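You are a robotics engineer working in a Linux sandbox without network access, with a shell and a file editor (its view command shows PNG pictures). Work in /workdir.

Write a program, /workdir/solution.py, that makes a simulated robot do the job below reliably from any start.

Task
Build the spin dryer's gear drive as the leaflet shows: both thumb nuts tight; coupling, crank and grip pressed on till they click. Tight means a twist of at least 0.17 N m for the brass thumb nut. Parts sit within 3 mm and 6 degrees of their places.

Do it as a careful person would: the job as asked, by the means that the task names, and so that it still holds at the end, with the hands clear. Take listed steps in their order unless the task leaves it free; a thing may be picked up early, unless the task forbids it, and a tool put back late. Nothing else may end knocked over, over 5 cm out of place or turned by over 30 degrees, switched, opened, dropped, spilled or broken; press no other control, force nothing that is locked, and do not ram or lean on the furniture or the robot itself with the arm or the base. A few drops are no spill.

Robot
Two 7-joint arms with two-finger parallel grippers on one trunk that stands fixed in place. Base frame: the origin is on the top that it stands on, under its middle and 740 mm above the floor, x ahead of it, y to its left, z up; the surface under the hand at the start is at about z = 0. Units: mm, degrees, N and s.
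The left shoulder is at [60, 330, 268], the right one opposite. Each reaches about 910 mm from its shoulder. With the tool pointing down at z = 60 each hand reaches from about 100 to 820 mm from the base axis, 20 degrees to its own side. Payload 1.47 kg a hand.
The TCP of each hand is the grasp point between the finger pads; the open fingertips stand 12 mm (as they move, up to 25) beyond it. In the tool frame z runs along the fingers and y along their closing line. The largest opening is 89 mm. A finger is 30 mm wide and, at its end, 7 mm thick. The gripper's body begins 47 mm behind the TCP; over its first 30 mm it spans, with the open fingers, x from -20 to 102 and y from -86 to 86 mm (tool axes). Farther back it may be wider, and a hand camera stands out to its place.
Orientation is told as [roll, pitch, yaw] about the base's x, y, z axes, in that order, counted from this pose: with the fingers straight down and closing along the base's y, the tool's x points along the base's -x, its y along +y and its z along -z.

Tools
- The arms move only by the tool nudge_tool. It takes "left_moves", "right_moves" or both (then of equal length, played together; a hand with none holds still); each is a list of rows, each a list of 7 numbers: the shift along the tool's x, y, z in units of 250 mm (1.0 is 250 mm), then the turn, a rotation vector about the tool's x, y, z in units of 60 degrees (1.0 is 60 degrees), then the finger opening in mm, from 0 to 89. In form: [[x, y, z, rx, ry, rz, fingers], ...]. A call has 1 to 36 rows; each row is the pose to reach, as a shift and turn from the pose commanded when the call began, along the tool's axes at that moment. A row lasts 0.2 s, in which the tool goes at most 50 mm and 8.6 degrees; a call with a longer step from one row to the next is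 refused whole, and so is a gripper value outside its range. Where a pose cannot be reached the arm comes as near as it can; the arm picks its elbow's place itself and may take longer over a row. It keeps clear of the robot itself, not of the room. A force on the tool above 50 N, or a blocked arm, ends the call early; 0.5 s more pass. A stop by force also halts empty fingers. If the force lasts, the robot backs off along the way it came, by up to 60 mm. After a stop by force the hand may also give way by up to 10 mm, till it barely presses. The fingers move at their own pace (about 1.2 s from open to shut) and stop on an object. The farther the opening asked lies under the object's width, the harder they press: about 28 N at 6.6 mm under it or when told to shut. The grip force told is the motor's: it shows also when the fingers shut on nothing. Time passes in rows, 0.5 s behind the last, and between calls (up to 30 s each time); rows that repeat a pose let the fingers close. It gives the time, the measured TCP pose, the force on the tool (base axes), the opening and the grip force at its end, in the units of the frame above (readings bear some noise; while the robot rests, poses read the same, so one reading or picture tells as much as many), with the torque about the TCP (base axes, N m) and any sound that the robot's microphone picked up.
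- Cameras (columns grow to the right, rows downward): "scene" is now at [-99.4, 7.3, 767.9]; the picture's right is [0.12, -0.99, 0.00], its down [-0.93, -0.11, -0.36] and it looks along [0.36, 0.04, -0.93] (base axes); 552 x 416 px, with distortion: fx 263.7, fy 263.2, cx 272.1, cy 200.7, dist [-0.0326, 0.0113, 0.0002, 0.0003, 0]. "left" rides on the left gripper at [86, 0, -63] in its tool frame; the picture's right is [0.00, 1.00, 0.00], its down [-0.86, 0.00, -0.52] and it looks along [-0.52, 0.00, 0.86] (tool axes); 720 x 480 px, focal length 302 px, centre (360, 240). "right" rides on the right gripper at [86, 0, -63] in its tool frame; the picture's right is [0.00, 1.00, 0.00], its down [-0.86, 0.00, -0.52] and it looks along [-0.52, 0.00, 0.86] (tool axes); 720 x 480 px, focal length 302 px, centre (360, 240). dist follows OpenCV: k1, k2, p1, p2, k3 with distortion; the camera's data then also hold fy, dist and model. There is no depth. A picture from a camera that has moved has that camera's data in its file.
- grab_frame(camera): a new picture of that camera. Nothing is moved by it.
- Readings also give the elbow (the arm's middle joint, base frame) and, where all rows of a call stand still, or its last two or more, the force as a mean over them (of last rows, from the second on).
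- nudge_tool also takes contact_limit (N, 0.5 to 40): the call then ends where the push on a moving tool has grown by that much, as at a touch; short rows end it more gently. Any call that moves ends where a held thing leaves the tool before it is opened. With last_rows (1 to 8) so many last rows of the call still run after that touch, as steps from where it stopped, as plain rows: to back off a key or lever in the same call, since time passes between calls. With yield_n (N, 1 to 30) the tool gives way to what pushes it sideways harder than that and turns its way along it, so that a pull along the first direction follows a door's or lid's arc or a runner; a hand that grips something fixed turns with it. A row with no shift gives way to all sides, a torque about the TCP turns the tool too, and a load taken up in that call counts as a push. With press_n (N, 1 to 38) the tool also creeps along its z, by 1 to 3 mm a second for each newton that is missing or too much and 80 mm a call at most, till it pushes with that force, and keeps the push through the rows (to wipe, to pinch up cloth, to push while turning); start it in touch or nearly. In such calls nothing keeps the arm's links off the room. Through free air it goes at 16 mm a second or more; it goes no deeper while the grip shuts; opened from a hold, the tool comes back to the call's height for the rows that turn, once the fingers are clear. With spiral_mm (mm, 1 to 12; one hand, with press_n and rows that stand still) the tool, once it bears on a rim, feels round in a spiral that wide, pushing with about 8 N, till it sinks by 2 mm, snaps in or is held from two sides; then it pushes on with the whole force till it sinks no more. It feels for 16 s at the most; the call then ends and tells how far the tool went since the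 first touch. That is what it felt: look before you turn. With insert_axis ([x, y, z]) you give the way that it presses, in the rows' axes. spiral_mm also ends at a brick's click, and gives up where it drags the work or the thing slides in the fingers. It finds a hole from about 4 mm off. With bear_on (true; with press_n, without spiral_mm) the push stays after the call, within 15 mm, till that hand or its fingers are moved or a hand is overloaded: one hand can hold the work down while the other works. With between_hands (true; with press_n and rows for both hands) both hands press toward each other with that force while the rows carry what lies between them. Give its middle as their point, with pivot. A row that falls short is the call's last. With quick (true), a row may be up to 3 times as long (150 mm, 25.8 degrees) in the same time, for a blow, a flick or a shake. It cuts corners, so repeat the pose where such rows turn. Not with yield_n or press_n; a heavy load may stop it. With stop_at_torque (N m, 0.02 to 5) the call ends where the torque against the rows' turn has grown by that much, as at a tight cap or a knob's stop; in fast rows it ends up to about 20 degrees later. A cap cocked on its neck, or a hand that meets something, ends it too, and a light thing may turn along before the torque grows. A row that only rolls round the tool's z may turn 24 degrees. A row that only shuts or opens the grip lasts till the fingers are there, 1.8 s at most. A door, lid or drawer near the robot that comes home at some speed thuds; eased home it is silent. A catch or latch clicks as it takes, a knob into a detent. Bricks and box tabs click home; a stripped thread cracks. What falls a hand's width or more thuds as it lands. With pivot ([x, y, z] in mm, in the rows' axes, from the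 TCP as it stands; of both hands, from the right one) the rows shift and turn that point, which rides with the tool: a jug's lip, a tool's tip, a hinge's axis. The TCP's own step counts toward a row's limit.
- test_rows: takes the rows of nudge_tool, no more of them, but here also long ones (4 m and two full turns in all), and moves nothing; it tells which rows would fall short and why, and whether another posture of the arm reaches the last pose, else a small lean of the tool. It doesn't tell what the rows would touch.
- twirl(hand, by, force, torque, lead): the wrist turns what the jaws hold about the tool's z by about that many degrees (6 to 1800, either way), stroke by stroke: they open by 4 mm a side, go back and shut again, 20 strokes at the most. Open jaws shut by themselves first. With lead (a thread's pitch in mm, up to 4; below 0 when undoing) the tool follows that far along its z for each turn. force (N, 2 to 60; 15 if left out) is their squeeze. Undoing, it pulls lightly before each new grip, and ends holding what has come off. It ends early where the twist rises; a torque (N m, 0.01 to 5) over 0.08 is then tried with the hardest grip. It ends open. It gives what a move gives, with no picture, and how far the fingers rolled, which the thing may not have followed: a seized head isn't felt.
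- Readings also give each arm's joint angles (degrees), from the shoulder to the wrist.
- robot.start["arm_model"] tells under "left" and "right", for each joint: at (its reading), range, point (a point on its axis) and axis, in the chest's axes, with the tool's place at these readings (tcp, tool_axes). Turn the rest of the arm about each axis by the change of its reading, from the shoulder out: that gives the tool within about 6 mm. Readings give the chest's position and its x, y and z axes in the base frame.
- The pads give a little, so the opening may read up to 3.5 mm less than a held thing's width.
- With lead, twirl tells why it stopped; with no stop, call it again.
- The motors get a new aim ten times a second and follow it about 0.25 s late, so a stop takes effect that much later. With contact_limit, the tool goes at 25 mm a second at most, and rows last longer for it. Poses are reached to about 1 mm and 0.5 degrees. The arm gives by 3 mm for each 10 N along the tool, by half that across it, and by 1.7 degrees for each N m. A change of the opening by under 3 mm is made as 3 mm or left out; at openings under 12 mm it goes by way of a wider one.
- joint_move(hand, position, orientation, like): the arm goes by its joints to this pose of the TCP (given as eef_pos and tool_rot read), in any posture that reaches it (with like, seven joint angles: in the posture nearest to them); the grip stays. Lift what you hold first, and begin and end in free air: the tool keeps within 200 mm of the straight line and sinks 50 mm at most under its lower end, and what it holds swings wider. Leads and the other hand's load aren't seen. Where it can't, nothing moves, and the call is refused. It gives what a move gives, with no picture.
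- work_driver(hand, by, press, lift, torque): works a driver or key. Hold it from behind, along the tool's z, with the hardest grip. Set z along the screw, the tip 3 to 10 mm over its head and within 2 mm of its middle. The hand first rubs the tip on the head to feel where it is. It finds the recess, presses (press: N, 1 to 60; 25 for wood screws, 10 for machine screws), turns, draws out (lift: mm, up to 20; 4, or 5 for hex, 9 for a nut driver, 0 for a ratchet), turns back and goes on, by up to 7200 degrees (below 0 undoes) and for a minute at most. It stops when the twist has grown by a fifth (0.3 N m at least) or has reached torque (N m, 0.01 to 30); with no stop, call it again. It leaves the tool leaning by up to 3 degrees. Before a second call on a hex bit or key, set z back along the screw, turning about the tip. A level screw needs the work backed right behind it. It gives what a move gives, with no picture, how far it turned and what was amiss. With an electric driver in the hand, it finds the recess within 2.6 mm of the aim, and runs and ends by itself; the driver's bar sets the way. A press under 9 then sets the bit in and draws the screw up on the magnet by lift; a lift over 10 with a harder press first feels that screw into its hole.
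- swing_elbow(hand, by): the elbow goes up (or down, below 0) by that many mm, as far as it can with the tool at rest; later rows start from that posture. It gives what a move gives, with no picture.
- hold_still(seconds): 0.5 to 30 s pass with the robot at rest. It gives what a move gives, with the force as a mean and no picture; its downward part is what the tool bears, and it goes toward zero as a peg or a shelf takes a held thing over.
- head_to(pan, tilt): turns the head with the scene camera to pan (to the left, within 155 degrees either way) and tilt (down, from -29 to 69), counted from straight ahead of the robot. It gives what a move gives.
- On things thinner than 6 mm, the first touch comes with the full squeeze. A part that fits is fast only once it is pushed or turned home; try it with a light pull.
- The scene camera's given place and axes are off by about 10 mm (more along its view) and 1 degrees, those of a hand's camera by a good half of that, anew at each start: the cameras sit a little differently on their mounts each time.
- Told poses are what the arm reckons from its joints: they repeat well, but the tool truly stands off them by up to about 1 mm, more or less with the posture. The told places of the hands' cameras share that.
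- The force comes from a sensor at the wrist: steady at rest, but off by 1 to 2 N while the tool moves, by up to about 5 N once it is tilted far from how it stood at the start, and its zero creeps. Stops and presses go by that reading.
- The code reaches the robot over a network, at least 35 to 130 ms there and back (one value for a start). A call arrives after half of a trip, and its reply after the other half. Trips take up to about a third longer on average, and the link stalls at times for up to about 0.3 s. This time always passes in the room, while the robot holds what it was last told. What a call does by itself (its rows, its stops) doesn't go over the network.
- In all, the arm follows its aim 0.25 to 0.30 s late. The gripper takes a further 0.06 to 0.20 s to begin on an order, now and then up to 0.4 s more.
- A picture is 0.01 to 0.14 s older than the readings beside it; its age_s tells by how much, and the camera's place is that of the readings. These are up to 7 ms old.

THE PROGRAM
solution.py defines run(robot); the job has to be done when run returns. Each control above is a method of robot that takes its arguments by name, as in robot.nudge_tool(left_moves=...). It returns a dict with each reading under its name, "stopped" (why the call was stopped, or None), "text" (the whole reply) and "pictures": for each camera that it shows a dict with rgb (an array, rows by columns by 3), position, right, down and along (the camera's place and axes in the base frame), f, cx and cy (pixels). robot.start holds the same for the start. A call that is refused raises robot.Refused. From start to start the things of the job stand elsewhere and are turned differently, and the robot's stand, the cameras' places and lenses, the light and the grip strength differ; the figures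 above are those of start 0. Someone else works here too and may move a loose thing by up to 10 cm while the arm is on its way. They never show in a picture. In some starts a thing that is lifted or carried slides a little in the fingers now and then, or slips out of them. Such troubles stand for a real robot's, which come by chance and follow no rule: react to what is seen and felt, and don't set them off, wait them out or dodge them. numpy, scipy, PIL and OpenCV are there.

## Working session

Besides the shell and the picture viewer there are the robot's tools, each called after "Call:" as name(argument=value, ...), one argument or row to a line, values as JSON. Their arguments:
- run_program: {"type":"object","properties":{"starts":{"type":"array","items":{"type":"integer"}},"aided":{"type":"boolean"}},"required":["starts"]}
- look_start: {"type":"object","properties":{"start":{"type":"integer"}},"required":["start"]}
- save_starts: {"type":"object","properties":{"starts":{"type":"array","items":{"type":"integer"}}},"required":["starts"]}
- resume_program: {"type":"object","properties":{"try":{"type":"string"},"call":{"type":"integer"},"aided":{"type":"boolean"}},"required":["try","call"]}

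Start 0 reads:
time_s: 0.0
left_eef_pos: [407.5, 495.0, 324.2]
left_tool_rot: [-0.1, 0.0, 0.1]
left_force: [0.0, 0.0, 0.0]
left_wrist_torque: [0.0, 0.0, 0.0]
left_grip_width: 88.7
left_grip_force: 0.1
left_joint angles: [-63.5, -22.2, 31.3, 119.5, 11.6, 79.9, 144.0]
left_elbow: [54.0, 256.1, 556.1]
right_eef_pos: [462.1, 24.8, 315.7]
right_tool_rot: [0.0, 0.0, 0.0]
right_force: [0.0, 0.0, 0.0]
right_wrist_torque: [0.0, 0.0, 0.0]
right_grip_width: 88.7
right_grip_force: 0.1
right_joint angles: [33.0, 11.6, 9.6, 88.4, -2.0, 80.2, -137.2]
right_elbow: [147.1, -262.9, 545.0]
chest position: [-0.1, 0.1, 268.0]
chest axes: [[1.0, 0.0, 0.0], [0.0, 1.0, 0.0], [0.0, 0.0, 1.0]]
head pan, tilt: [6.9, 69.0]
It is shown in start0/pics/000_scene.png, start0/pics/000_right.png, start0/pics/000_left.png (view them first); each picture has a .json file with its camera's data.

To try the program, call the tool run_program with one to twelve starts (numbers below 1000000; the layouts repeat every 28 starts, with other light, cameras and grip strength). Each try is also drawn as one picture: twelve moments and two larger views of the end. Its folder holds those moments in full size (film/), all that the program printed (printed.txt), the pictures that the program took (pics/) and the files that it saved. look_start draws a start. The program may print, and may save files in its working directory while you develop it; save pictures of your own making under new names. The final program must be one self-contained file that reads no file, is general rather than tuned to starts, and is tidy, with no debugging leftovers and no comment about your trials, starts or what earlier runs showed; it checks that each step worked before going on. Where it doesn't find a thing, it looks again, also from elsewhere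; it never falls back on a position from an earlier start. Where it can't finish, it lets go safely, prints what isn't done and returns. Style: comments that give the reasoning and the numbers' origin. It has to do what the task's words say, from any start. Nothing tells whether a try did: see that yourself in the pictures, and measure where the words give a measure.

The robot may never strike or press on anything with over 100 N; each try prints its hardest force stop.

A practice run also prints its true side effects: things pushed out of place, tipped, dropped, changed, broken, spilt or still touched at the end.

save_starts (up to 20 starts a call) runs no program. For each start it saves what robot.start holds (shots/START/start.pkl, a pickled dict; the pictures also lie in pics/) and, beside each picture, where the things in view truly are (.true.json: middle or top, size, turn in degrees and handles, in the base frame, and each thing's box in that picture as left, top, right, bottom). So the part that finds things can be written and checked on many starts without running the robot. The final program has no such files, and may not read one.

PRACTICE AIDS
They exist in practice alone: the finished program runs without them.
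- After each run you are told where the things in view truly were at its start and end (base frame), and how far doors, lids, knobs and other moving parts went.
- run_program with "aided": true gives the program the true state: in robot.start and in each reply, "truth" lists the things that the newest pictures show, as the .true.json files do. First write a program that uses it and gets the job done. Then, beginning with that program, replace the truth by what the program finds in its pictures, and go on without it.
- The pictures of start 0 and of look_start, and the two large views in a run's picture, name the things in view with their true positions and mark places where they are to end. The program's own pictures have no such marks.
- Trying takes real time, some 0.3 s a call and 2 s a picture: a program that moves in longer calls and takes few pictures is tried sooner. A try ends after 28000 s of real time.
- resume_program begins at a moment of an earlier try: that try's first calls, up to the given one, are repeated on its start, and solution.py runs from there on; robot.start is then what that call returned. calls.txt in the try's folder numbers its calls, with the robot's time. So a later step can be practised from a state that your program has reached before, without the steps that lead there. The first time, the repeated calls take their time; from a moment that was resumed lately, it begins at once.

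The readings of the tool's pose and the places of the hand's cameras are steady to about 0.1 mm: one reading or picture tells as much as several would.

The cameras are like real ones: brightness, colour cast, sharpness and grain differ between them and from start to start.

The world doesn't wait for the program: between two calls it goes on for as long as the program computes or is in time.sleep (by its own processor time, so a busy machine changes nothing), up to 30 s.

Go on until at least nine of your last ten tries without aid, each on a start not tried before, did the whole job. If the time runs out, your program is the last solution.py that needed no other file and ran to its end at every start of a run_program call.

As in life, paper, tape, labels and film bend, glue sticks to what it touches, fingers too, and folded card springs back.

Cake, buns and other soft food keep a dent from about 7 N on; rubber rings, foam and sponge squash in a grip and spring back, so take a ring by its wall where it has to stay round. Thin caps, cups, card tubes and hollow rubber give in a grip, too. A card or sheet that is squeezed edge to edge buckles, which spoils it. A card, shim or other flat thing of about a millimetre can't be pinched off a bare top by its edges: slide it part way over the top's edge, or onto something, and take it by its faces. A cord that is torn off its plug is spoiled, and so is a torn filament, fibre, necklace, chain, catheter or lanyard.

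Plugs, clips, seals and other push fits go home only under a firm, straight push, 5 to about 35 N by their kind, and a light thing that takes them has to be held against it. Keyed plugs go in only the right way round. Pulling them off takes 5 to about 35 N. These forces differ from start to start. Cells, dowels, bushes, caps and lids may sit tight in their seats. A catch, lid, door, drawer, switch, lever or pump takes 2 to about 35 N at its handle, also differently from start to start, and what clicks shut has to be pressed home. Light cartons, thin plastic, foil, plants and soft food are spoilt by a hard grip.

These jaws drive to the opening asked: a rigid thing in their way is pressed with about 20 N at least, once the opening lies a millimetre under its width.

```bash
cd /workdir && ls -laR . | head -50 && cat start0/pics/*.json; nproc; free -g; python3 -c "import cv2, scipy, numpy; print(cv2.__version__, scipy.__version__, numpy.__version__)"
```

```text
.:
total 16
drwxr-xr-x  4 agent agent 4096 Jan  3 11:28 .
drwxr-xr-x 22 root  root  4096 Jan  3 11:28 ..
drwxr-xr-x  2 agent agent 4096 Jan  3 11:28 pics
drwxr-xr-x  3 agent agent 4096 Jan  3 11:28 start0

./pics:
total 8
drwxr-xr-x 2 agent agent 4096 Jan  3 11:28 .
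drwxr-xr-x 4 agent agent 4096 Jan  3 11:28 ..

./start0:
total 12
drwxr-xr-x 3 agent agent 4096 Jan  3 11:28 .
drwxr-xr-x 4 agent agent 4096 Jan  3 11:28 ..
drwxr-xr-x 2 agent agent 4096 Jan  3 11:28 pics

./start0/pics:
total 1292
drwxr-xr-x 2 agent agent   4096 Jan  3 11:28 .
drwxr-xr-x 3 agent agent   4096 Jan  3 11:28 ..
-rw-r--r-- 1 agent agent    193 Jan  1  1970 000_left.json
-rw-r--r-- 1 agent agent 534818 Jan  1  1970 000_left.png
-rw-r--r-- 1 agent agent    189 Jan  1  1970 000_right.json
-rw-r--r-- 1 agent agent 456925 Jan  1  1970 000_right.png
-rw-r--r-- 1 agent agent    268 Jan  1  1970 000_scene.json
-rw-r--r-- 1 agent agent 304336 Jan  1  1970 000_scene.png
{"position": [320.2, 493.9, 387.6], "right": [-0.0024, 1.0, -0.0014], "down": [0.8565, 0.0027, 0.5162], "along": [0.5162, 0.0001, -0.8565], "f": 302.2, "cx": 360.0, "cy": 240.0, "age_s": 0.088}{"position": [376.5, 25.4, 378.9], "right": [0.0, 1.0, -0.0004], "down": [0.8565, 0.0001, 0.5162], "along": [0.5162, -0.0003, -0.8565], "f": 302.2, "cx": 360.0, "cy": 240.0, "age_s": 0.075}{"position": [-99.4, 7.3, 767.9], "right": [0.1202, -0.9928, 0.0], "down": [-0.9266, -0.1122, -0.359], "along": [0.3564, 0.0431, -0.9333], "f": 263.7, "cx": 272.1, "cy": 200.7, "fy": 263.2, "dist": [-0.0326, 0.0113, 0.0002, 0.0003, 0], "model": "radial", "age_s": 0.1}2
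               total        used        free      shared  buff/cache   available
Mem:               3           0           3           0           0           3
Swap:              0           0           0
4.12.0 1.16.1 2.3.5
```

View /workdir/start0/pics/000_scene.png

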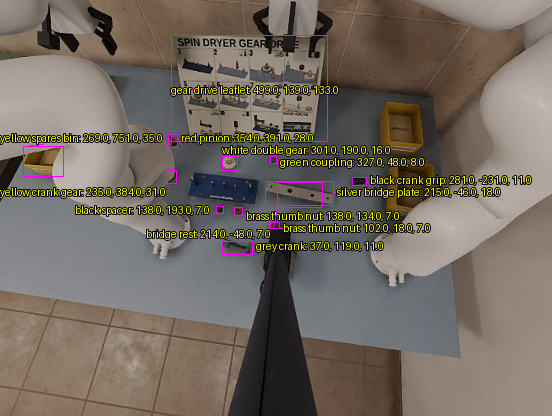

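View /workdir/start0/pics/000_right.png

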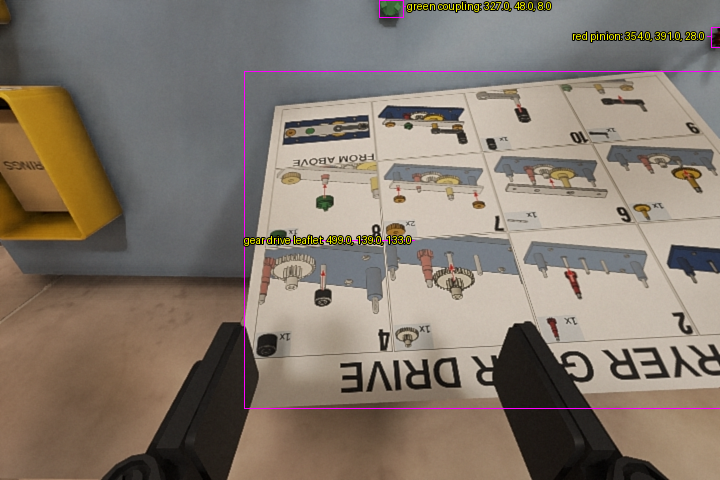

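View /workdir/start0/pics/000_left.png

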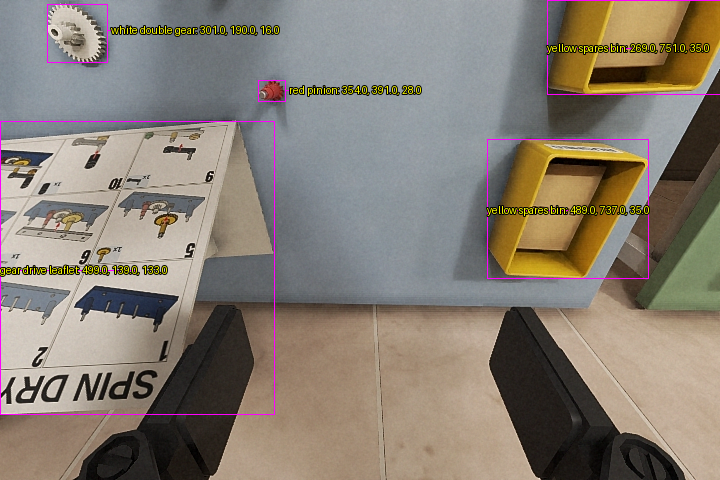

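Call:
save_starts(
  starts=[0,1,2,3,4,5,6,7,8,9,10,11,12,13,14,15,16,17,18,19],
)

```text
shots/0: start.pkl, pics/000_scene.true.json, pics/000_right.true.json, pics/000_left.true.json
shots/1: start.pkl, pics/000_scene.true.json, pics/000_right.true.json, pics/000_left.true.json
shots/2: start.pkl, pics/000_scene.true.json, pics/000_right.true.json, pics/000_left.true.json
shots/3: start.pkl, pics/000_scene.true.json, pics/000_right.true.json, pics/000_left.true.json
shots/4: start.pkl, pics/000_scene.true.json, pics/000_right.true.json, pics/000_left.true.json
shots/5: start.pkl, pics/000_scene.true.json, pics/000_right.true.json, pics/000_left.true.json
shots/6: start.pkl, pics/000_scene.true.json, pics/000_right.true.json, pics/000_left.true.json
shots/7: start.pkl, pics/000_scene.true.json, pics/000_right.true.json, pics/000_left.true.json
shots/8: start.pkl, pics/000_scene.true.json, pics/000_right.true.json, pics/000_left.true.json
shots/9: start.pkl, pics/000_scene.true.json, pics/000_right.true.json, pics/000_left.true.json
shots/10: start.pkl, pics/000_scene.true.json, pics/000_right.true.json, pics/000_left.true.json
shots/11: start.pkl, pics/000_scene.true.json, pics/000_right.true.json, pics/000_left.true.json
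shots/12: start.pkl, pics/000_scene.true.json, pics/000_right.true.json, pics/000_left.true.json
shots/13: start.pkl, pics/000_scene.true.json, pics/000_right.true.json, pics/000_left.true.json
shots/14: start.pkl, pics/000_scene.true.json, pics/000_right.true.json, pics/000_left.true.json
shots/15: start.pkl, pics/000_scene.true.json, pics/000_right.true.json, pics/000_left.true.json
shots/16: start.pkl, pics/000_scene.true.json, pics/000_right.true.json, pics/000_left.true.json
shots/17: start.pkl, pics/000_scene.true.json, pics/000_right.true.json, pics/000_left.true.json
shots/18: start.pkl, pics/000_scene.true.json, pics/000_right.true.json, pics/000_left.true.json
shots/19: start.pkl, pics/000_scene.true.json, pics/000_right.true.json, pics/000_left.true.json
```

Call:
look_start(
  start=1,
)

```text
time_s: 0.0
left_eef_pos: [462.8, -18.3, 313.5]
left_tool_rot: [0.0, 0.0, 0.1]
left_force: [0.0, 0.0, 0.0]
left_wrist_torque: [0.0, 0.0, 0.0]
left_grip_width: 88.9
left_grip_force: 0.0
left_joint angles: [31.7, 10.8, 10.3, 89.9, -2.0, 79.5, -137.7]
left_elbow: [144.9, 266.9, 546.0]
right_eef_pos: [68.5, -730.3, 325.2]
right_tool_rot: [0.0, 0.0, 0.0]
right_force: [0.0, 0.0, 0.0]
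right_wrist_torque: [0.0, 0.0, 0.0]
right_grip_width: 88.9
right_grip_force: 0.0
right_joint angles: [-90.0, -15.3, 1.1, 116.8, 0.3, 78.5, 90.9]
right_elbow: [61.1, -302.9, 563.8]
chest position: [0.0, 0.1, 268.2]
chest axes: [[1.0, 0.0, 0.0], [0.0, 1.0, 0.0], [0.0, 0.0, 1.0]]
head pan, tilt: [-40.4, 54.3]
pictures: runs/002_start1/pics/000_scene.png, runs/002_start1/pics/000_right.png, runs/002_start1/pics/000_left.png
```

Call:
save_starts(
  starts=[20,21,22,23,24,25,26,27,28,29],
)

```text
shots/20: start.pkl, pics/000_scene.true.json, pics/000_right.true.json, pics/000_left.true.json
shots/21: start.pkl, pics/000_scene.true.json, pics/000_right.true.json, pics/000_left.true.json
shots/22: start.pkl, pics/000_scene.true.json, pics/000_right.true.json, pics/000_left.true.json
shots/23: start.pkl, pics/000_scene.true.json, pics/000_right.true.json, pics/000_left.true.json
shots/24: start.pkl, pics/000_scene.true.json, pics/000_right.true.json, pics/000_left.true.json
shots/25: start.pkl, pics/000_scene.true.json, pics/000_right.true.json, pics/000_left.true.json
shots/26: start.pkl, pics/000_scene.true.json, pics/000_right.true.json, pics/000_left.true.json
shots/27: start.pkl, pics/000_scene.true.json, pics/000_right.true.json, pics/000_left.true.json
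shots/28: start.pkl, pics/000_scene.true.json, pics/000_right.true.json, pics/000_left.true.json
shots/29: start.pkl, pics/000_scene.true.json, pics/000_right.true.json, pics/000_left.true.json
```

```bash
cd /workdir && ls shots/0 shots/0/pics && cat shots/0/pics/000_scene.true.json && python3 -c "
import pickle
d=pickle.load(open('shots/0/start.pkl','rb'))
for k,v in d.items():
    if k=='pictures':
        for c,p in v.items(): print(c,{a:(b.shape if a=='rgb' else b) for a,b in p.items()})
    else: print(k,':',v)
"
```

```text
shots/0:
pics
start.pkl

shots/0/pics:
000_left.json
000_left.png
000_left.true.json
000_right.json
000_right.png
000_right.true.json
000_scene.json
000_scene.png
000_scene.true.json
{"time_s": 0.0, "things": [{"name": "red pinion", "centre": [354.0, 391.0, 28.0], "size": [21.0, 21.0, 56.0], "yaw": 146.0, "tilt": 0, "foot_top_z": [0.0, 56.0], "box": [168, 134, 177, 147]}, {"name": "white double gear", "centre": [301.0, 190.0, 16.0], "size": [51.0, 51.0, 32.0], "yaw": 124.0, "tilt": 0, "foot_top_z": [0.0, 32.0], "box": [222, 156, 237, 170]}, {"name": "black spacer", "centre": [138.0, 193.0, 7.0], "size": [18.0, 18.0, 13.0], "yaw": 121.0, "tilt": 0, "foot_top_z": [0.0, 13.0], "box": [216, 206, 223, 213]}, {"name": "yellow crank gear", "centre": [235.0, 384.0, 31.0], "size": [57.0, 57.0, 62.0], "yaw": 52.0, "tilt": 0, "foot_top_z": [0.0, 62.0], "box": [167, 170, 176, 183]}, {"name": "silver bridge plate", "centre": [215.0, -46.0, 18.0], "size": [206.0, 32.0, 7.0], "yaw": -96.0, "tilt": 0, "foot_top_z": [14.0, 21.0], "box": [265, 181, 333, 205]}, {"name": "brass thumb nut", "centre": [138.0, 134.0, 7.0], "size": [25.0, 24.0, 13.0], "yaw": -155.0, "tilt": 0, "foot_top_z": [0.0, 13.0], "box": [234, 207, 242, 215]}, {"name": "brass thumb nut", "centre":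 [102.0, 18.0, 7.0], "size": [25.0, 24.0, 13.0], "yaw": 108.0, "tilt": 0, "foot_top_z": [0.0, 13.0], "box": [270, 222, 279, 228]}, {"name": "green coupling", "centre": [327.0, 48.0, 8.0], "size": [22.0, 22.0, 16.0], "yaw": -68.0, "tilt": 0, "foot_top_z": [0.0, 16.0], "box": [270, 156, 276, 163]}, {"name": "grey crank", "centre": [37.0, 119.0, 11.0], "size": [82.0, 25.0, 38.0], "yaw": 80.0, "tilt": 90, "foot_top_z": [-4.0, 26.0], "box": [222, 241, 252, 254]}, {"name": "black crank grip", "centre": [281.0, -231.0, 11.0], "size": [22.0, 22.0, 38.0], "yaw": -77.0, "tilt": 90, "foot_top_z": [0.0, 22.0], "box": [352, 177, 366, 185]}, {"name": "gear drive leaflet", "centre": [499.0, 139.0, 133.0], "size": [420.0, 193.0, 265.0], "yaw": -85.0, "tilt": 0, "foot_top_z": [0.0, 265.0], "box": [171, 35, 327, 141]}, {"name": "yellow spares bin", "centre": [489.0, 737.0, 35.0], "size": [110.0, 160.0, 70.0], "yaw": -93.0, "tilt": 0, "foot_top_z": [0.0, 70.0]}, {"name": "bridge rest", "centre": [214.0, -48.0, 7.0], "size": [135.0, 50.0, 14.0], "yaw": -96.0, "tilt": 0, "foot_top_z": [0.0, 14.0], "box": [277, 182, 322, 207]}, {"name": "yellow spares bin", "centre": [269.0, 751.0, 35.0], "size": [110.0, 160.0, 70.0], "yaw": -88.0, "tilt": 0, "foot_top_z": [0.0, 70.0], "box": [23, 146, 63, 176]}]}stopped : None
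text : time_s: 0.0
left_eef_pos: [407.5, 495.0, 324.2]
left_tool_rot: [-0.1, 0.0, 0.1]
left_force: [0.0, 0.0, 0.0]
left_wrist_torque: [0.0, 0.0, 0.0]
left_grip_width: 88.7
left_grip_force: 0.1
left_joint angles: [-63.5, -22.2, 31.3, 119.5, 11.6, 79.9, 144.0]
left_elbow: [54.0, 256.1, 556.1]
right_eef_pos: [462.1, 24.8, 315.7]
right_tool_rot: [0.0, 0.0, 0.0]
right_force: [0.0, 0.0, 0.0]
right_wrist_torque: [0.0, 0.0, 0.0]
right_grip_width: 88.7
right_grip_force: 0.1
right_joint angles: [33.0, 11.6, 9.6, 88.4, -2.0, 80.2, -137.2]
right_elbow: [147.1, -262.9, 545.0]
chest position: [-0.1, 0.1, 268.0]
chest axes: [[1.0, 0.0, 0.0], [0.0, 1.0, 0.0], [0.0, 0.0, 1.0]]
head pan, tilt: [6.9, 69.0]
time_s : 0.0
left_eef_pos : [407.5, 495.0, 324.2]
left_tool_rot : [-0.1, 0.0, 0.1]
left_force : [0.0, 0.0, 0.0]
left_wrist_torque : [0.0, 0.0, 0.0]
left_grip_width : 88.7
left_grip_force : 0.1
left_joint angles : [-63.5, -22.2, 31.3, 119.5, 11.6, 79.9, 144.0]
left_elbow : [54.0, 256.1, 556.1]
right_eef_pos : [462.1, 24.8, 315.7]
right_tool_rot : [0.0, 0.0, 0.0]
right_force : [0.0, 0.0, 0.0]
right_wrist_torque : [0.0, 0.0, 0.0]
right_grip_width : 88.7
right_grip_force : 0.1
right_joint angles : [33.0, 11.6, 9.6, 88.4, -2.0, 80.2, -137.2]
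right_elbow : [147.1, -262.9, 545.0]
chest position : [-0.1, 0.1, 268.0]
chest axes : [[1.0, 0.0, 0.0], [0.0, 1.0, 0.0], [0.0, 0.0, 1.0]]
head pan, tilt : [6.9, 69.0]
scene {'position': array([-99.4,   7.3, 767.9]), 'right': array([ 0.1202, -0.9928,  0.    ]), 'down': array([-0.9266, -0.1122, -0.359 ]), 'along': array([ 0.3564,  0.0431, -0.9333]), 'f': 263.7, 'cx': 272.1, 'cy': 200.7, 'fy': 263.2, 'dist': array([-0.0326,  0.0113,  0.0002,  0.0003,  0.    ]), 'model': 'radial', 'age_s': 0.1, 'rgb': (416, 552, 3)}
right {'position': array([376.5,  25.4, 378.9]), 'right': array([ 0.e+00,  1.e+00, -4.e-04]), 'down': array([8.565e-01, 1.000e-04, 5.162e-01]), 'along': array([ 5.162e-01, -3.000e-04, -8.565e-01]), 'f': 302.2, 'cx': 360.0, 'cy': 240.0, 'age_s': 0.075, 'rgb': (480, 720, 3)}
left {'position': array([320.2, 493.9, 387.6]), 'right': array([-0.0024,  1.    , -0.0014]), 'down': array([0.8565, 0.0027, 0.5162]), 'along': array([ 5.162e-01,  1.000e-04, -8.565e-01]), 'f': 302.2, 'cx': 360.0, 'cy': 240.0, 'age_s': 0.088, 'rgb': (480, 720, 3)}
arm_model : {'left': {'at': [-63.46, -22.15, 31.32, 119.46, 11.55, 79.94, 144.03], 'range': [[-175.0, 175.0], [-116.0, 118.0], [-175.0, 175.0], [-3.0, 181.0], [-175.0, 175.0], [-95.0, 178.0], [-175.0, 175.0]], 'point': [[60.0, 330.0, 0.0], [60.0, 330.0, 0.0], [10.6, 231.2, 271.4], [53.6, 256.1, 288.3], [345.9, 450.1, 303.2], [345.9, 450.1, 303.2], [407.4, 494.8, 206.1]], 'axis': [[0.0, 0.0, -1.0], [-0.8947, 0.4468, 0.0], [0.1685, 0.3373, -0.9262], [-0.5492, 0.8124, 0.196], [-0.7956, -0.58, 0.175], [-0.5893, 0.8079, -0.0012], [-0.0005, 0.0011, 1.0]], 'slides': [False, False, False, False, False, False, False], 'tcp': [407.5, 494.7, 56.3], 'tool_axes': [[-1.0, -0.0023, -0.0005], [-0.0023, 1.0, -0.0011], [0.0005, -0.0011, -1.0]]}, 'right':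 {'at': [33.0, 11.57, 9.62, 88.4, -1.96, 80.16, -137.22], 'range': [[-175.0, 175.0], [-116.0, 118.0], [-175.0, 175.0], [-3.0, 181.0], [-175.0, 175.0], [-95.0, 178.0], [-175.0, 175.0]], 'point': [[60.0, -330.0, 0.0], [60.0, -330.0, 0.0], [109.3, -298.0, 287.1], [147.0, -263.0, 276.7], [406.3, -26.8, 294.7], [406.3, -26.8, 294.7], [462.1, 24.8, 197.7]], 'axis': [[0.0, 0.0, 1.0], [-0.5447, 0.8386, 0.0], [0.1682, 0.1093, 0.9797], [-0.6744, 0.7376, 0.0335], [0.7234, 0.6691, -0.1703], [-0.6791, 0.7341, -0.0001], [0.0005, 0.0003, -1.0]], 'slides': [False, False, False, False, False, False, False], 'tcp': [462.2, 24.9, 47.9], 'tool_axes': [[-1.0, 0.0001, -0.0005], [0.0001, 1.0, 0.0003], [0.0005, 0.0003, -1.0]]}}
```

View /workdir/runs/002_start1/pics/000_scene.png

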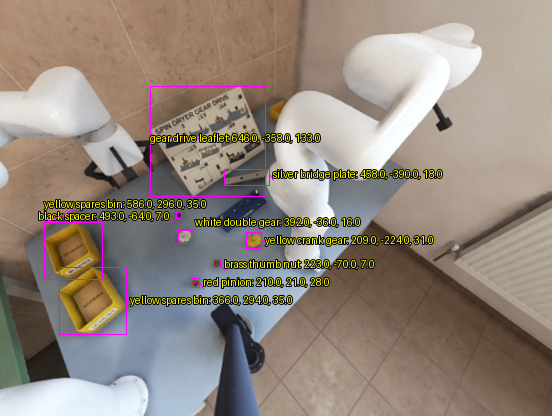

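```bash
cd /workdir && mkdir -p dev && cat > dev/mont.py <<'E'
import pickle, numpy as np, cv2, json
from PIL import Image
ims=[]
for s in range(30):
    d=pickle.load(open(f'shots/{s}/start.pkl','rb'))
    im=d['pictures']['scene']['rgb'].copy()
    cv2.putText(im,str(s),(5,25),0,0.9,(255,0,0),2)
    ims.append(im)
    print(s, im.shape, d['left_eef_pos'], d['right_eef_pos'], d['head pan, tilt'], d['pictures']['scene']['position'], d['pictures']['scene']['f'],d['pictures']['left']['f'], d['pictures']['left'].get('dist'), d['chest position'])
for k in range(3):
    sub=ims[k*12:(k+1)*12]
    while len(sub)<12: sub.append(np.zeros_like(ims[0]))
    sub=[cv2.resize(i,(552,416)) for i in sub]
    Image.fromarray(np.vstack([np.hstack(sub[r*3:r*3+3]) for r in range(4)])).save(f'dev/mont{k}.png')
E
python3 dev/mont.py
```

```text
0 (416, 552, 3) [407.5, 495.0, 324.2] [462.1, 24.8, 315.7] [6.9, 69.0] [-99.4   7.3 767.9] 263.7 302.2 None [-0.1, 0.1, 268.0]
1 (416, 552, 3) [462.8, -18.3, 313.5] [68.5, -730.3, 325.2] [-40.4, 54.3] [-97.8 -52.9 786.3] 231.2 302.2 None [0.0, 0.1, 268.2]
2 (416, 552, 3) [461.6, -30.7, 287.4] [323.7, -451.0, 372.1] [-34.0, 62.5] [-101.4  -39.6  775.3] 242.0 302.2 None [0.0, 0.1, 267.9]
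3 (416, 552, 3) [319.3, -27.0, 369.7] [420.0, -492.9, 303.7] [11.8, 68.2] [-99.1  12.7 768.7] 264.9 302.2 None [-0.1, 0.0, 268.0]
4 (416, 552, 3) [186.5, 710.0, 261.6] [387.6, 58.9, 346.7] [20.1, 64.3] [-96.   23.5 773.2] 285.5 302.2 None [-0.1, -0.1, 267.9]
5 (416, 552, 3) [318.6, -29.5, 367.0] [68.5, -730.4, 371.2] [-37.7, 62.6] [-104.2  -43.1  775.2] 287.5 302.2 None [0.1, -0.1, 268.0]
6 (416, 552, 3) [462.8, 10.1, 273.4] [426.2, -387.5, 329.0] [0.3, 67.4] [-9.650e+01  4.000e-01  7.695e+02] 280.0 302.2 None [-0.1, 0.1, 268.0]
7 (416, 552, 3) [462.3, -19.1, 356.3] [68.1, -730.6, 311.4] [-39.1, 53.3] [-95.7 -52.3 787.8] 275.3 302.2 None [0.0, -0.1, 267.9]
8 (416, 552, 3) [316.8, -45.5, 370.9] [427.0, -478.0, 283.0] [-26.8, 60.2] [-93.9 -33.3 778.3] 283.9 302.2 None [0.0, 0.1, 268.0]
9 (416, 552, 3) [495.4, -0.7, 310.5] [68.1, -730.4, 368.8] [-26.0, 61.6] [-95.3 -31.5 776.4] 296.1 302.2 None [0.1, -0.0, 268.0]
10 (416, 552, 3) [439.8, 144.2, 296.1] [404.5, -224.4, 297.4] [-1.5, 69.1] [-99.1  -1.6 767.8] 280.9 302.2 None [0.1, -0.2, 268.0]
11 (416, 552, 3) [388.2, -49.6, 330.3] [68.1, -730.4, 371.4] [-46.7, 66.4] [-115.4  -47.3  770.7] 294.1 302.2 None [0.1, -0.0, 268.1]
12 (416, 552, 3) [462.1, -27.6, 356.4] [356.4, -452.3, 335.1] [-29.4, 61.3] [-96.9 -35.5 776.9] 246.8 302.2 None [-0.1, -0.0, 268.0]
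13 (416, 552, 3) [386.6, -60.7, 320.2] [68.1, -730.5, 350.5] [-41.1, 61.8] [-106.   -47.   776.2] 261.8 302.2 None [0.0, 0.2, 268.0]
14 (416, 552, 3) [384.1, -75.2, 329.7] [67.9, -731.0, 261.9] [-39.0, 60.7] [-103.1  -46.1  777.6] 239.8 302.2 None [0.0, 0.1, 267.9]
15 (416, 552, 3) [455.8, -79.7, 285.5] [364.8, -526.9, 349.8] [-25.2, 66.2] [-100.9  -27.8  770.9] 252.5 302.2 None [-0.1, 0.1, 268.0]
16 (416, 552, 3) [319.0, 31.0, 371.5] [372.9, -333.1, 349.7] [-14.9, 68.2] [-98.3 -16.4 765.1] 303.2 302.2 None [-0.0, -0.0, 267.9]
17 (416, 552, 3) [317.4, -43.3, 371.5] [67.4, -730.6, 371.9] [-37.5, 59.7] [-100.7  -45.4  778.9] 271.3 302.2 None [-0.2, 0.1, 268.1]
18 (416, 552, 3) [463.1, -7.6, 363.6] [186.4, -709.9, 284.3] [-23.1, 63.0] [-95.6 -27.5 774.7] 274.2 302.2 None [-0.0, -0.1, 268.0]
19 (416, 552, 3) [317.8, 39.8, 371.5] [439.6, -402.4, 261.9] [-3.9, 63.1] [-90.4  -4.7 774.5] 277.6 302.2 None [0.0, -0.0, 267.8]
20 (416, 552, 3) [376.0, 110.0, 358.2] [466.7, -333.8, 281.5] [-19.0, 63.1] [-94.  -22.8 774.6] 236.0 302.2 None [0.1, 0.0, 268.0]
21 (416, 552, 3) [462.5, -8.3, 366.7] [68.2, -730.3, 270.0] [-39.8, 61.4] [-104.4  -46.3  776.8] 265.5 302.2 None [-0.0, 0.1, 268.0]
22 (416, 552, 3) [389.2, -38.7, 284.4] [549.9, -330.4, 284.7] [-8.2, 70.1] [-101.4   -8.4  766.6] 258.1 302.2 None [-0.2, -0.1, 268.0]
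23 (416, 552, 3) [333.0, 205.9, 369.9] [379.5, -97.6, 368.5] [7.4, 62.8] [-90.3   9.  774.9] 268.6 302.2 None [0.0, -0.1, 268.1]
24 (416, 552, 3) [318.5, -37.8, 371.3] [428.2, -427.2, 304.4] [-21.5, 67.7] [-101.4  -23.   769.2] 238.7 302.2 None [-0.0, -0.1, 268.0]
25 (416, 552, 3) [405.5, 221.5, 330.6] [366.7, -136.7, 362.2] [7.6, 63.4] [-91.2   9.1 774.2] 222.5 302.2 None [0.1, -0.2, 268.0]
26 (416, 552, 3) [389.9, -37.1, 322.0] [349.0, -497.8, 337.5] [-25.3, 60.3] [-93.4 -31.5 778. ] 236.6 302.2 None [0.1, -0.0, 268.0]
27 (416, 552, 3) [462.5, -17.8, 294.7] [68.6, -730.3, 332.3] [-44.1, 48.9] [-96.8 -61.2 794.2] 218.7 302.2 None [-0.1, 0.1, 268.0]
28 (416, 552, 3) [375.9, 519.1, 300.9] [389.9, 35.8, 311.8] [14.7, 65.1] [-95.3  17.  772.2] 304.9 302.2 None [-0.1, 0.1, 267.9]
29 (416, 552, 3) [462.7, -11.7, 339.0] [67.6, -730.1, 332.8] [-31.3, 59.5] [-96.  -39.  779.2] 243.9 302.2 None [-0.2, 0.2, 268.1]
```

```bash
cd /workdir && python3 -c "
import json
for s in range(30):
    T={}
    for c in ['scene','left','right']:
        for t in json.load(open(f'shots/{s}/pics/000_{c}.true.json'))['things']:
            T[(t['name'],tuple(t['centre']))]=t
    print(s, '; '.join(f\"{k[0].split()[-1] if 'gear' not in k[0].split()[-1] else k[0].split()[0]} {int(k[1][0])},{int(k[1][1])} y{int(t['yaw'])} t{t['tilt']}\" for k,t in sorted(T.items()) if 'bin' not in k[0]))
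import collections
C=collections.Counter()
for s in range(30):
    for c in ['scene','left','right']:
        for t in json.load(open(f'shots/{s}/pics/000_{c}.true.json'))['things']:
            C[(t['name'],tuple(t['size']),t['centre'][2],t['tilt'],tuple(t['foot_top_z']), tuple(k for k in t if k not in ('name','centre','size','yaw','tilt','foot_top_z','box')))]+=1
for k in sorted(C): print(k,C[k])
"
```

```text
0 grip 281,-231 y-77 t90; spacer 138,193 y121 t0; nut 102,18 y108 t0; nut 138,134 y-155 t0; rest 214,-48 y-96 t0; leaflet 499,139 y-85 t0; coupling 327,48 y-68 t0; crank 37,119 y80 t90; pinion 354,391 y146 t0; plate 215,-46 y-96 t0; white 301,190 y124 t0; yellow 235,384 y52 t0
1 grip 245,-672 y-25 t90; spacer 493,-64 y-14 t0; nut 223,-70 y-159 t0; nut 402,-582 y-51 t0; leaflet 646,-358 y-86 t0; coupling 308,-539 y175 t0; crank 223,-392 y142 t90; pinion 210,21 y56 t0; plate 458,-390 y-115 t0; white 392,-36 y-170 t0; yellow 209,-224 y-54 t0
2 grip 170,-147 y3 t90; spacer 399,-8 y-98 t0; nut 332,-189 y67 t0; nut 360,-279 y177 t0; rest 289,-436 y-93 t0; leaflet 576,-123 y-96 t0; coupling 211,-325 y-1 t0; crank 96,-83 y-78 t90; plate 289,-434 y-93 t0; white 398,-92 y24 t0; yellow 235,43 y91 t0
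3 grip 314,-323 y-93 t90; spacer 170,32 y162 t0; nut 245,-263 y166 t0; nut 347,98 y168 t0; rest 311,-173 y-73 t0; leaflet 550,77 y-76 t0; coupling 116,6 y25 t0; crank 187,-111 y-50 t90; pinion 104,-87 y-59 t0; plate 310,-170 y-73 t0; white 179,375 y-85 t0; yellow 173,263 y106 t0
4 grip 87,-112 y-95 t90; spacer 290,500 y34 t0; nut 214,-64 y106 t0; nut 238,120 y34 t0; rest 464,-6 y-60 t0; leaflet 640,313 y-87 t0; coupling 389,166 y68 t0; crank 206,218 y7 t90; pinion 446,369 y42 t0; plate 463,-4 y-60 t0; white 231,366 y25 t0; yellow 400,487 y-23 t0
5 grip 389,-366 y173 t90; spacer 146,-248 y68 t0; nut 259,-549 y97 t0; nut 440,-124 y-138 t0; coupling 257,-440 y117 t0; crank 277,-191 y1 t90; pinion 438,-415 y-49 t0; plate 354,-552 y-95 t0; white 300,-89 y-114 t0; yellow 150,-18 y109 t0
6 grip 142,-230 y-10 t90; spacer 77,112 y45 t0; nut 236,-315 y0 t0; nut 489,-273 y137 t0; rest 352,-274 y-98 t0; leaflet 561,28 y-71 t0; coupling 206,-76 y-167 t0; crank 386,-3 y-166 t90; pinion 395,-112 y104 t0; plate 352,-272 y-98 t0; white 28,-88 y80 t0; yellow 274,232 y157 t0
7 grip 128,-476 y50 t90; spacer 256,-160 y86 t0; nut 227,-487 y-173 t0; nut 440,-297 y103 t0; coupling 387,-653 y-91 t0; crank 217,-414 y173 t90; pinion 453,-376 y99 t0; plate 352,-523 y-81 t0; white 187,-297 y117 t0; yellow 332,-124 y112 t0
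8 grip 259,-337 y123 t90; spacer 259,-133 y-90 t0; nut 220,-275 y-42 t0; nut 438,-217 y67 t0; rest 426,-514 y-79 t0; leaflet 645,-299 y-84 t0; coupling 504,-490 y-13 t0; crank 209,-444 y45 t90; pinion 315,-53 y169 t0; plate 425,-512 y-79 t0; white 163,-172 y-6 t0; yellow 209,-9 y87 t0
9 grip 398,-346 y108 t90; spacer 399,-270 y6 t0; nut 218,-322 y52 t0; nut 251,-552 y134 t0; leaflet 599,-296 y-74 t0; coupling 370,-656 y66 t0; crank 188,-406 y-138 t90; pinion 262,-372 y-16 t0; plate 345,-508 y-83 t0; white 154,-92 y-147 t0; yellow 321,-51 y-40 t0
10 grip 152,60 y-115 t90; spacer 218,-164 y-145 t0; nut 138,116 y87 t0; nut 391,-108 y70 t0; rest 252,-292 y-96 t0; leaflet 545,-105 y-104 t0; coupling 164,-370 y168 t0; crank 59,-114 y-26 t90; pinion 210,269 y-87 t0; plate 252,-290 y-96 t0; white 345,128 y-82 t0; yellow 202,201 y18 t0
11 grip 417,-299 y-118 t90; spacer 273,-127 y-138 t0; nut 190,-393 y21 t0; nut 384,-218 y-153 t0; leaflet 590,-194 y-95 t0; coupling 205,-546 y32 t0; crank 30,-546 y47 t90; pinion 382,-377 y-57 t0; plate 316,-519 y-87 t0; white 175,-173 y-175 t0; yellow 334,-28 y134 t0
12 grip 152,-190 y122 t90; spacer 408,-216 y-13 t0; nut 421,-267 y1 t0; rest 356,-496 y-88 t0; leaflet 585,-284 y-99 t0; coupling 388,-351 y143 t0; crank 206,-544 y-48 t90; pinion 225,-163 y-145 t0; plate 356,-493 y-88 t0; white 337,-106 y156 t0; yellow 212,-26 y-113 t0
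13 grip 142,-394 y-167 t90; spacer 202,-117 y-12 t0; nut 32,-461 y59 t0; nut 212,-461 y-89 t0; leaflet 586,-150 y-83 t0; coupling 207,-298 y-171 t0; crank 472,-517 y-177 t90; pinion 250,-37 y-111 t0; plate 339,-507 y-112 t0; white 161,-28 y156 t0; yellow 187,-208 y-95 t0
14 grip 184,-598 y-99 t90; spacer 332,-389 y160 t0; nut 155,-505 y53 t0; nut 419,-275 y7 t0; leaflet 589,-147 y-89 t0; coupling 173,-254 y-79 t0; crank 243,-496 y31 t90; pinion 367,-220 y-158 t0; plate 397,-538 y-100 t0; white 232,-25 y18 t0; yellow 367,-65 y-78 t0
15 grip 335,-165 y-149 t90; spacer 185,128 y46 t0; nut 222,-345 y-7 t0; nut 333,-267 y125 t0; rest 308,-448 y-94 t0; leaflet 513,-247 y-99 t0; coupling 151,-133 y123 t0; crank 37,-147 y-117 t90; pinion 60,-65 y105 t0; plate 308,-445 y-94 t0; white 155,-41 y-80 t0; yellow 237,48 y-58 t0
16 grip 224,-322 y45 t90; spacer 87,209 y27 t0; nut 297,-369 y28 t0; nut 361,-311 y163 t0; rest 449,-254 y-28 t0; leaflet 497,56 y-46 t0; coupling 384,-71 y-142 t0; crank 219,-221 y-129 t90; pinion 73,73 y-133 t0; plate 446,-253 y-28 t0; white 194,154 y-171 t0; yellow 312,4 y-32 t0
17 grip 107,-524 y-3 t90; spacer 212,-335 y-13 t0; nut 202,-567 y-66 t0; nut 390,-350 y32 t0; coupling 165,-335 y-128 t0; crank 295,-689 y-88 t90; pinion 357,-116 y17 t0; plate 330,-507 y-64 t0; white 177,-151 y-145 t0; yellow 273,-136 y157 t0
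18 grip 194,-348 y-176 t90; spacer 393,-125 y154 t0; nut 119,-155 y-99 t0; nut 325,-164 y-52 t0; rest 332,-440 y-115 t0; leaflet 576,-244 y-97 t0; coupling 189,-448 y81 t0; crank 142,-234 y90 t90; pinion 444,-92 y-112 t0; plate 333,-438 y-115 t0; white 411,-214 y129 t0; yellow 243,-25 y-114 t0
19 grip 439,-73 y122 t90; spacer 108,-135 y125 t0; nut 345,98 y78 t0; nut 497,-208 y-45 t0; rest 357,-155 y-40 t0; leaflet 483,182 y-65 t0; coupling 270,-216 y53 t0; crank 74,-215 y114 t90; pinion 236,-111 y142 t0; plate 355,-153 y-40 t0; white 40,128 y-156 t0; yellow 89,36 y30 t0
20 grip -58,-84 y-31 t90; spacer 165,84 y-3 t0; nut 58,-239 y124 t0; nut 67,126 y-170 t0; rest 220,-307 y-96 t0; leaflet 514,-47 y-94 t0; coupling 346,39 y81 t0; crank 145,-203 y-3 t90; pinion 381,110 y69 t0; plate 221,-305 y-96 t0; white 175,162 y33 t0; yellow 114,1 y-158 t0
21 grip 509,-538 y-72 t90; spacer 472,-304 y42 t0; nut 284,-699 y-5 t0; nut 317,-155 y146 t0; rest 377,-539 y-103 t0; leaflet 621,-244 y-87 t0; coupling 212,-624 y-86 t0; crank 271,-521 y85 t90; pinion 76,-76 y165 t0; plate 378,-537 y-103 t0; white 416,-217 y76 t0; yellow 203,-372 y132 t0
22 grip 350,-1 y-121 t90; spacer 264,-152 y-60 t0; nut 297,98 y-108 t0; nut 321,-360 y63 t0; rest 395,-171 y-76 t0; leaflet 544,90 y-38 t0; coupling 227,-229 y-9 t0; crank 178,-164 y7 t90; pinion 111,-60 y79 t0; plate 394,-169 y-76 t0; white -44,177 y-83 t0; yellow 124,128 y33 t0
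23 grip 183,-141 y-113 t90; spacer 369,127 y14 t0; nut 211,-50 y74 t0; nut 360,64 y-121 t0; rest 262,-213 y-76 t0; leaflet 538,-73 y-98 t0; coupling 149,101 y53 t0; crank 103,27 y-76 t90; pinion 141,178 y46 t0; plate 262,-210 y-76 t0; white 327,355 y157 t0; yellow 528,215 y169 t0
24 grip 123,0 y-176 t90; spacer 335,-170 y-74 t0; nut 349,69 y-113 t0; nut 368,-60 y41 t0; rest 253,-356 y-129 t0; leaflet 519,-137 y-104 t0; coupling 320,-125 y176 t0; crank 48,-197 y-95 t90; pinion 118,183 y-18 t0; plate 255,-354 y-129 t0; white 113,71 y-71 t0; yellow 271,129 y68 t0
25 grip 207,-103 y116 t90; spacer 147,17 y30 t0; nut 211,233 y39 t0; nut 324,57 y-170 t0; rest 290,-168 y-94 t0; leaflet 547,146 y-93 t0; coupling 381,-236 y57 t0; crank 195,-318 y98 t90; pinion 136,165 y12 t0; plate 290,-165 y-94 t0; white 221,316 y-175 t0; yellow 394,305 y-154 t0
26 grip 253,-361 y120 t90; spacer 541,-255 y76 t0; nut 454,-439 y89 t0; nut 460,-371 y49 t0; rest 330,-445 y-78 t0; leaflet 671,-143 y-83 t0; coupling 531,-510 y-114 t0; pinion 103,-165 y-77 t0; plate 330,-443 y-78 t0; white 329,-14 y-58 t0; yellow 225,-171 y-156 t0
27 grip 94,-734 y-81 t90; spacer 354,-95 y132 t0; nut 187,-602 y-114 t0; nut 368,-196 y179 t0; rest 333,-650 y-101 t0; leaflet 588,-391 y-94 t0; coupling 353,-501 y36 t0; crank 272,-505 y119 t90; pinion 209,-347 y143 t0; plate 334,-648 y-101 t0; white 559,-95 y-93 t0; yellow 396,-393 y65 t0
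28 grip 281,-231 y-77 t90; spacer 138,193 y121 t0; nut 102,18 y108 t0; nut 139,134 y-155 t0; rest 214,-48 y-96 t0; leaflet 499,139 y-85 t0; coupling 327,48 y-68 t0; crank 37,119 y80 t90; pinion 354,391 y146 t0; plate 215,-46 y-96 t0; white 301,190 y124 t0; yellow 236,384 y52 t0
29 grip 245,-672 y-25 t90; spacer 493,-64 y-14 t0; nut 223,-70 y-159 t0; nut 402,-582 y-51 t0; coupling 308,-539 y175 t0; crank 223,-392 y142 t90; pinion 210,21 y56 t0; plate 458,-390 y-115 t0; white 392,-36 y-170 t0; yellow 209,-224 y-54 t0
('black crank grip', (22.0, 22.0, 38.0), 11.0, 90, (0.0, 22.0), ()) 90
('black spacer', (18.0, 18.0, 13.0), 7.0, 0, (0.0, 13.0), ()) 90
('brass thumb nut', (25.0, 24.0, 13.0), 7.0, 0, (0.0, 13.0), ()) 177
('bridge rest', (135.0, 50.0, 14.0), 7.0, 0, (0.0, 14.0), ()) 63
('gear drive leaflet', (420.0, 193.0, 265.0), 133.0, 0, (0.0, 265.0), ()) 78
('green coupling', (22.0, 22.0, 16.0), 8.0, 0, (0.0, 16.0), ()) 90
('grey crank', (82.0, 25.0, 38.0), 11.0, 90, (-4.0, 26.0), ()) 87
('red pinion', (21.0, 21.0, 56.0), 28.0, 0, (0.0, 56.0), ()) 87
('silver bridge plate', (206.0, 32.0, 7.0), 18.0, 0, (14.0, 21.0), ()) 90
('white double gear', (51.0, 51.0, 32.0), 16.0, 0, (0.0, 32.0), ()) 90
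('yellow crank gear', (57.0, 57.0, 62.0), 31.0, 0, (0.0, 62.0), ()) 90
('yellow spares bin', (110.0, 160.0, 70.0), 35.0, 0, (0.0, 70.0), ()) 99
```

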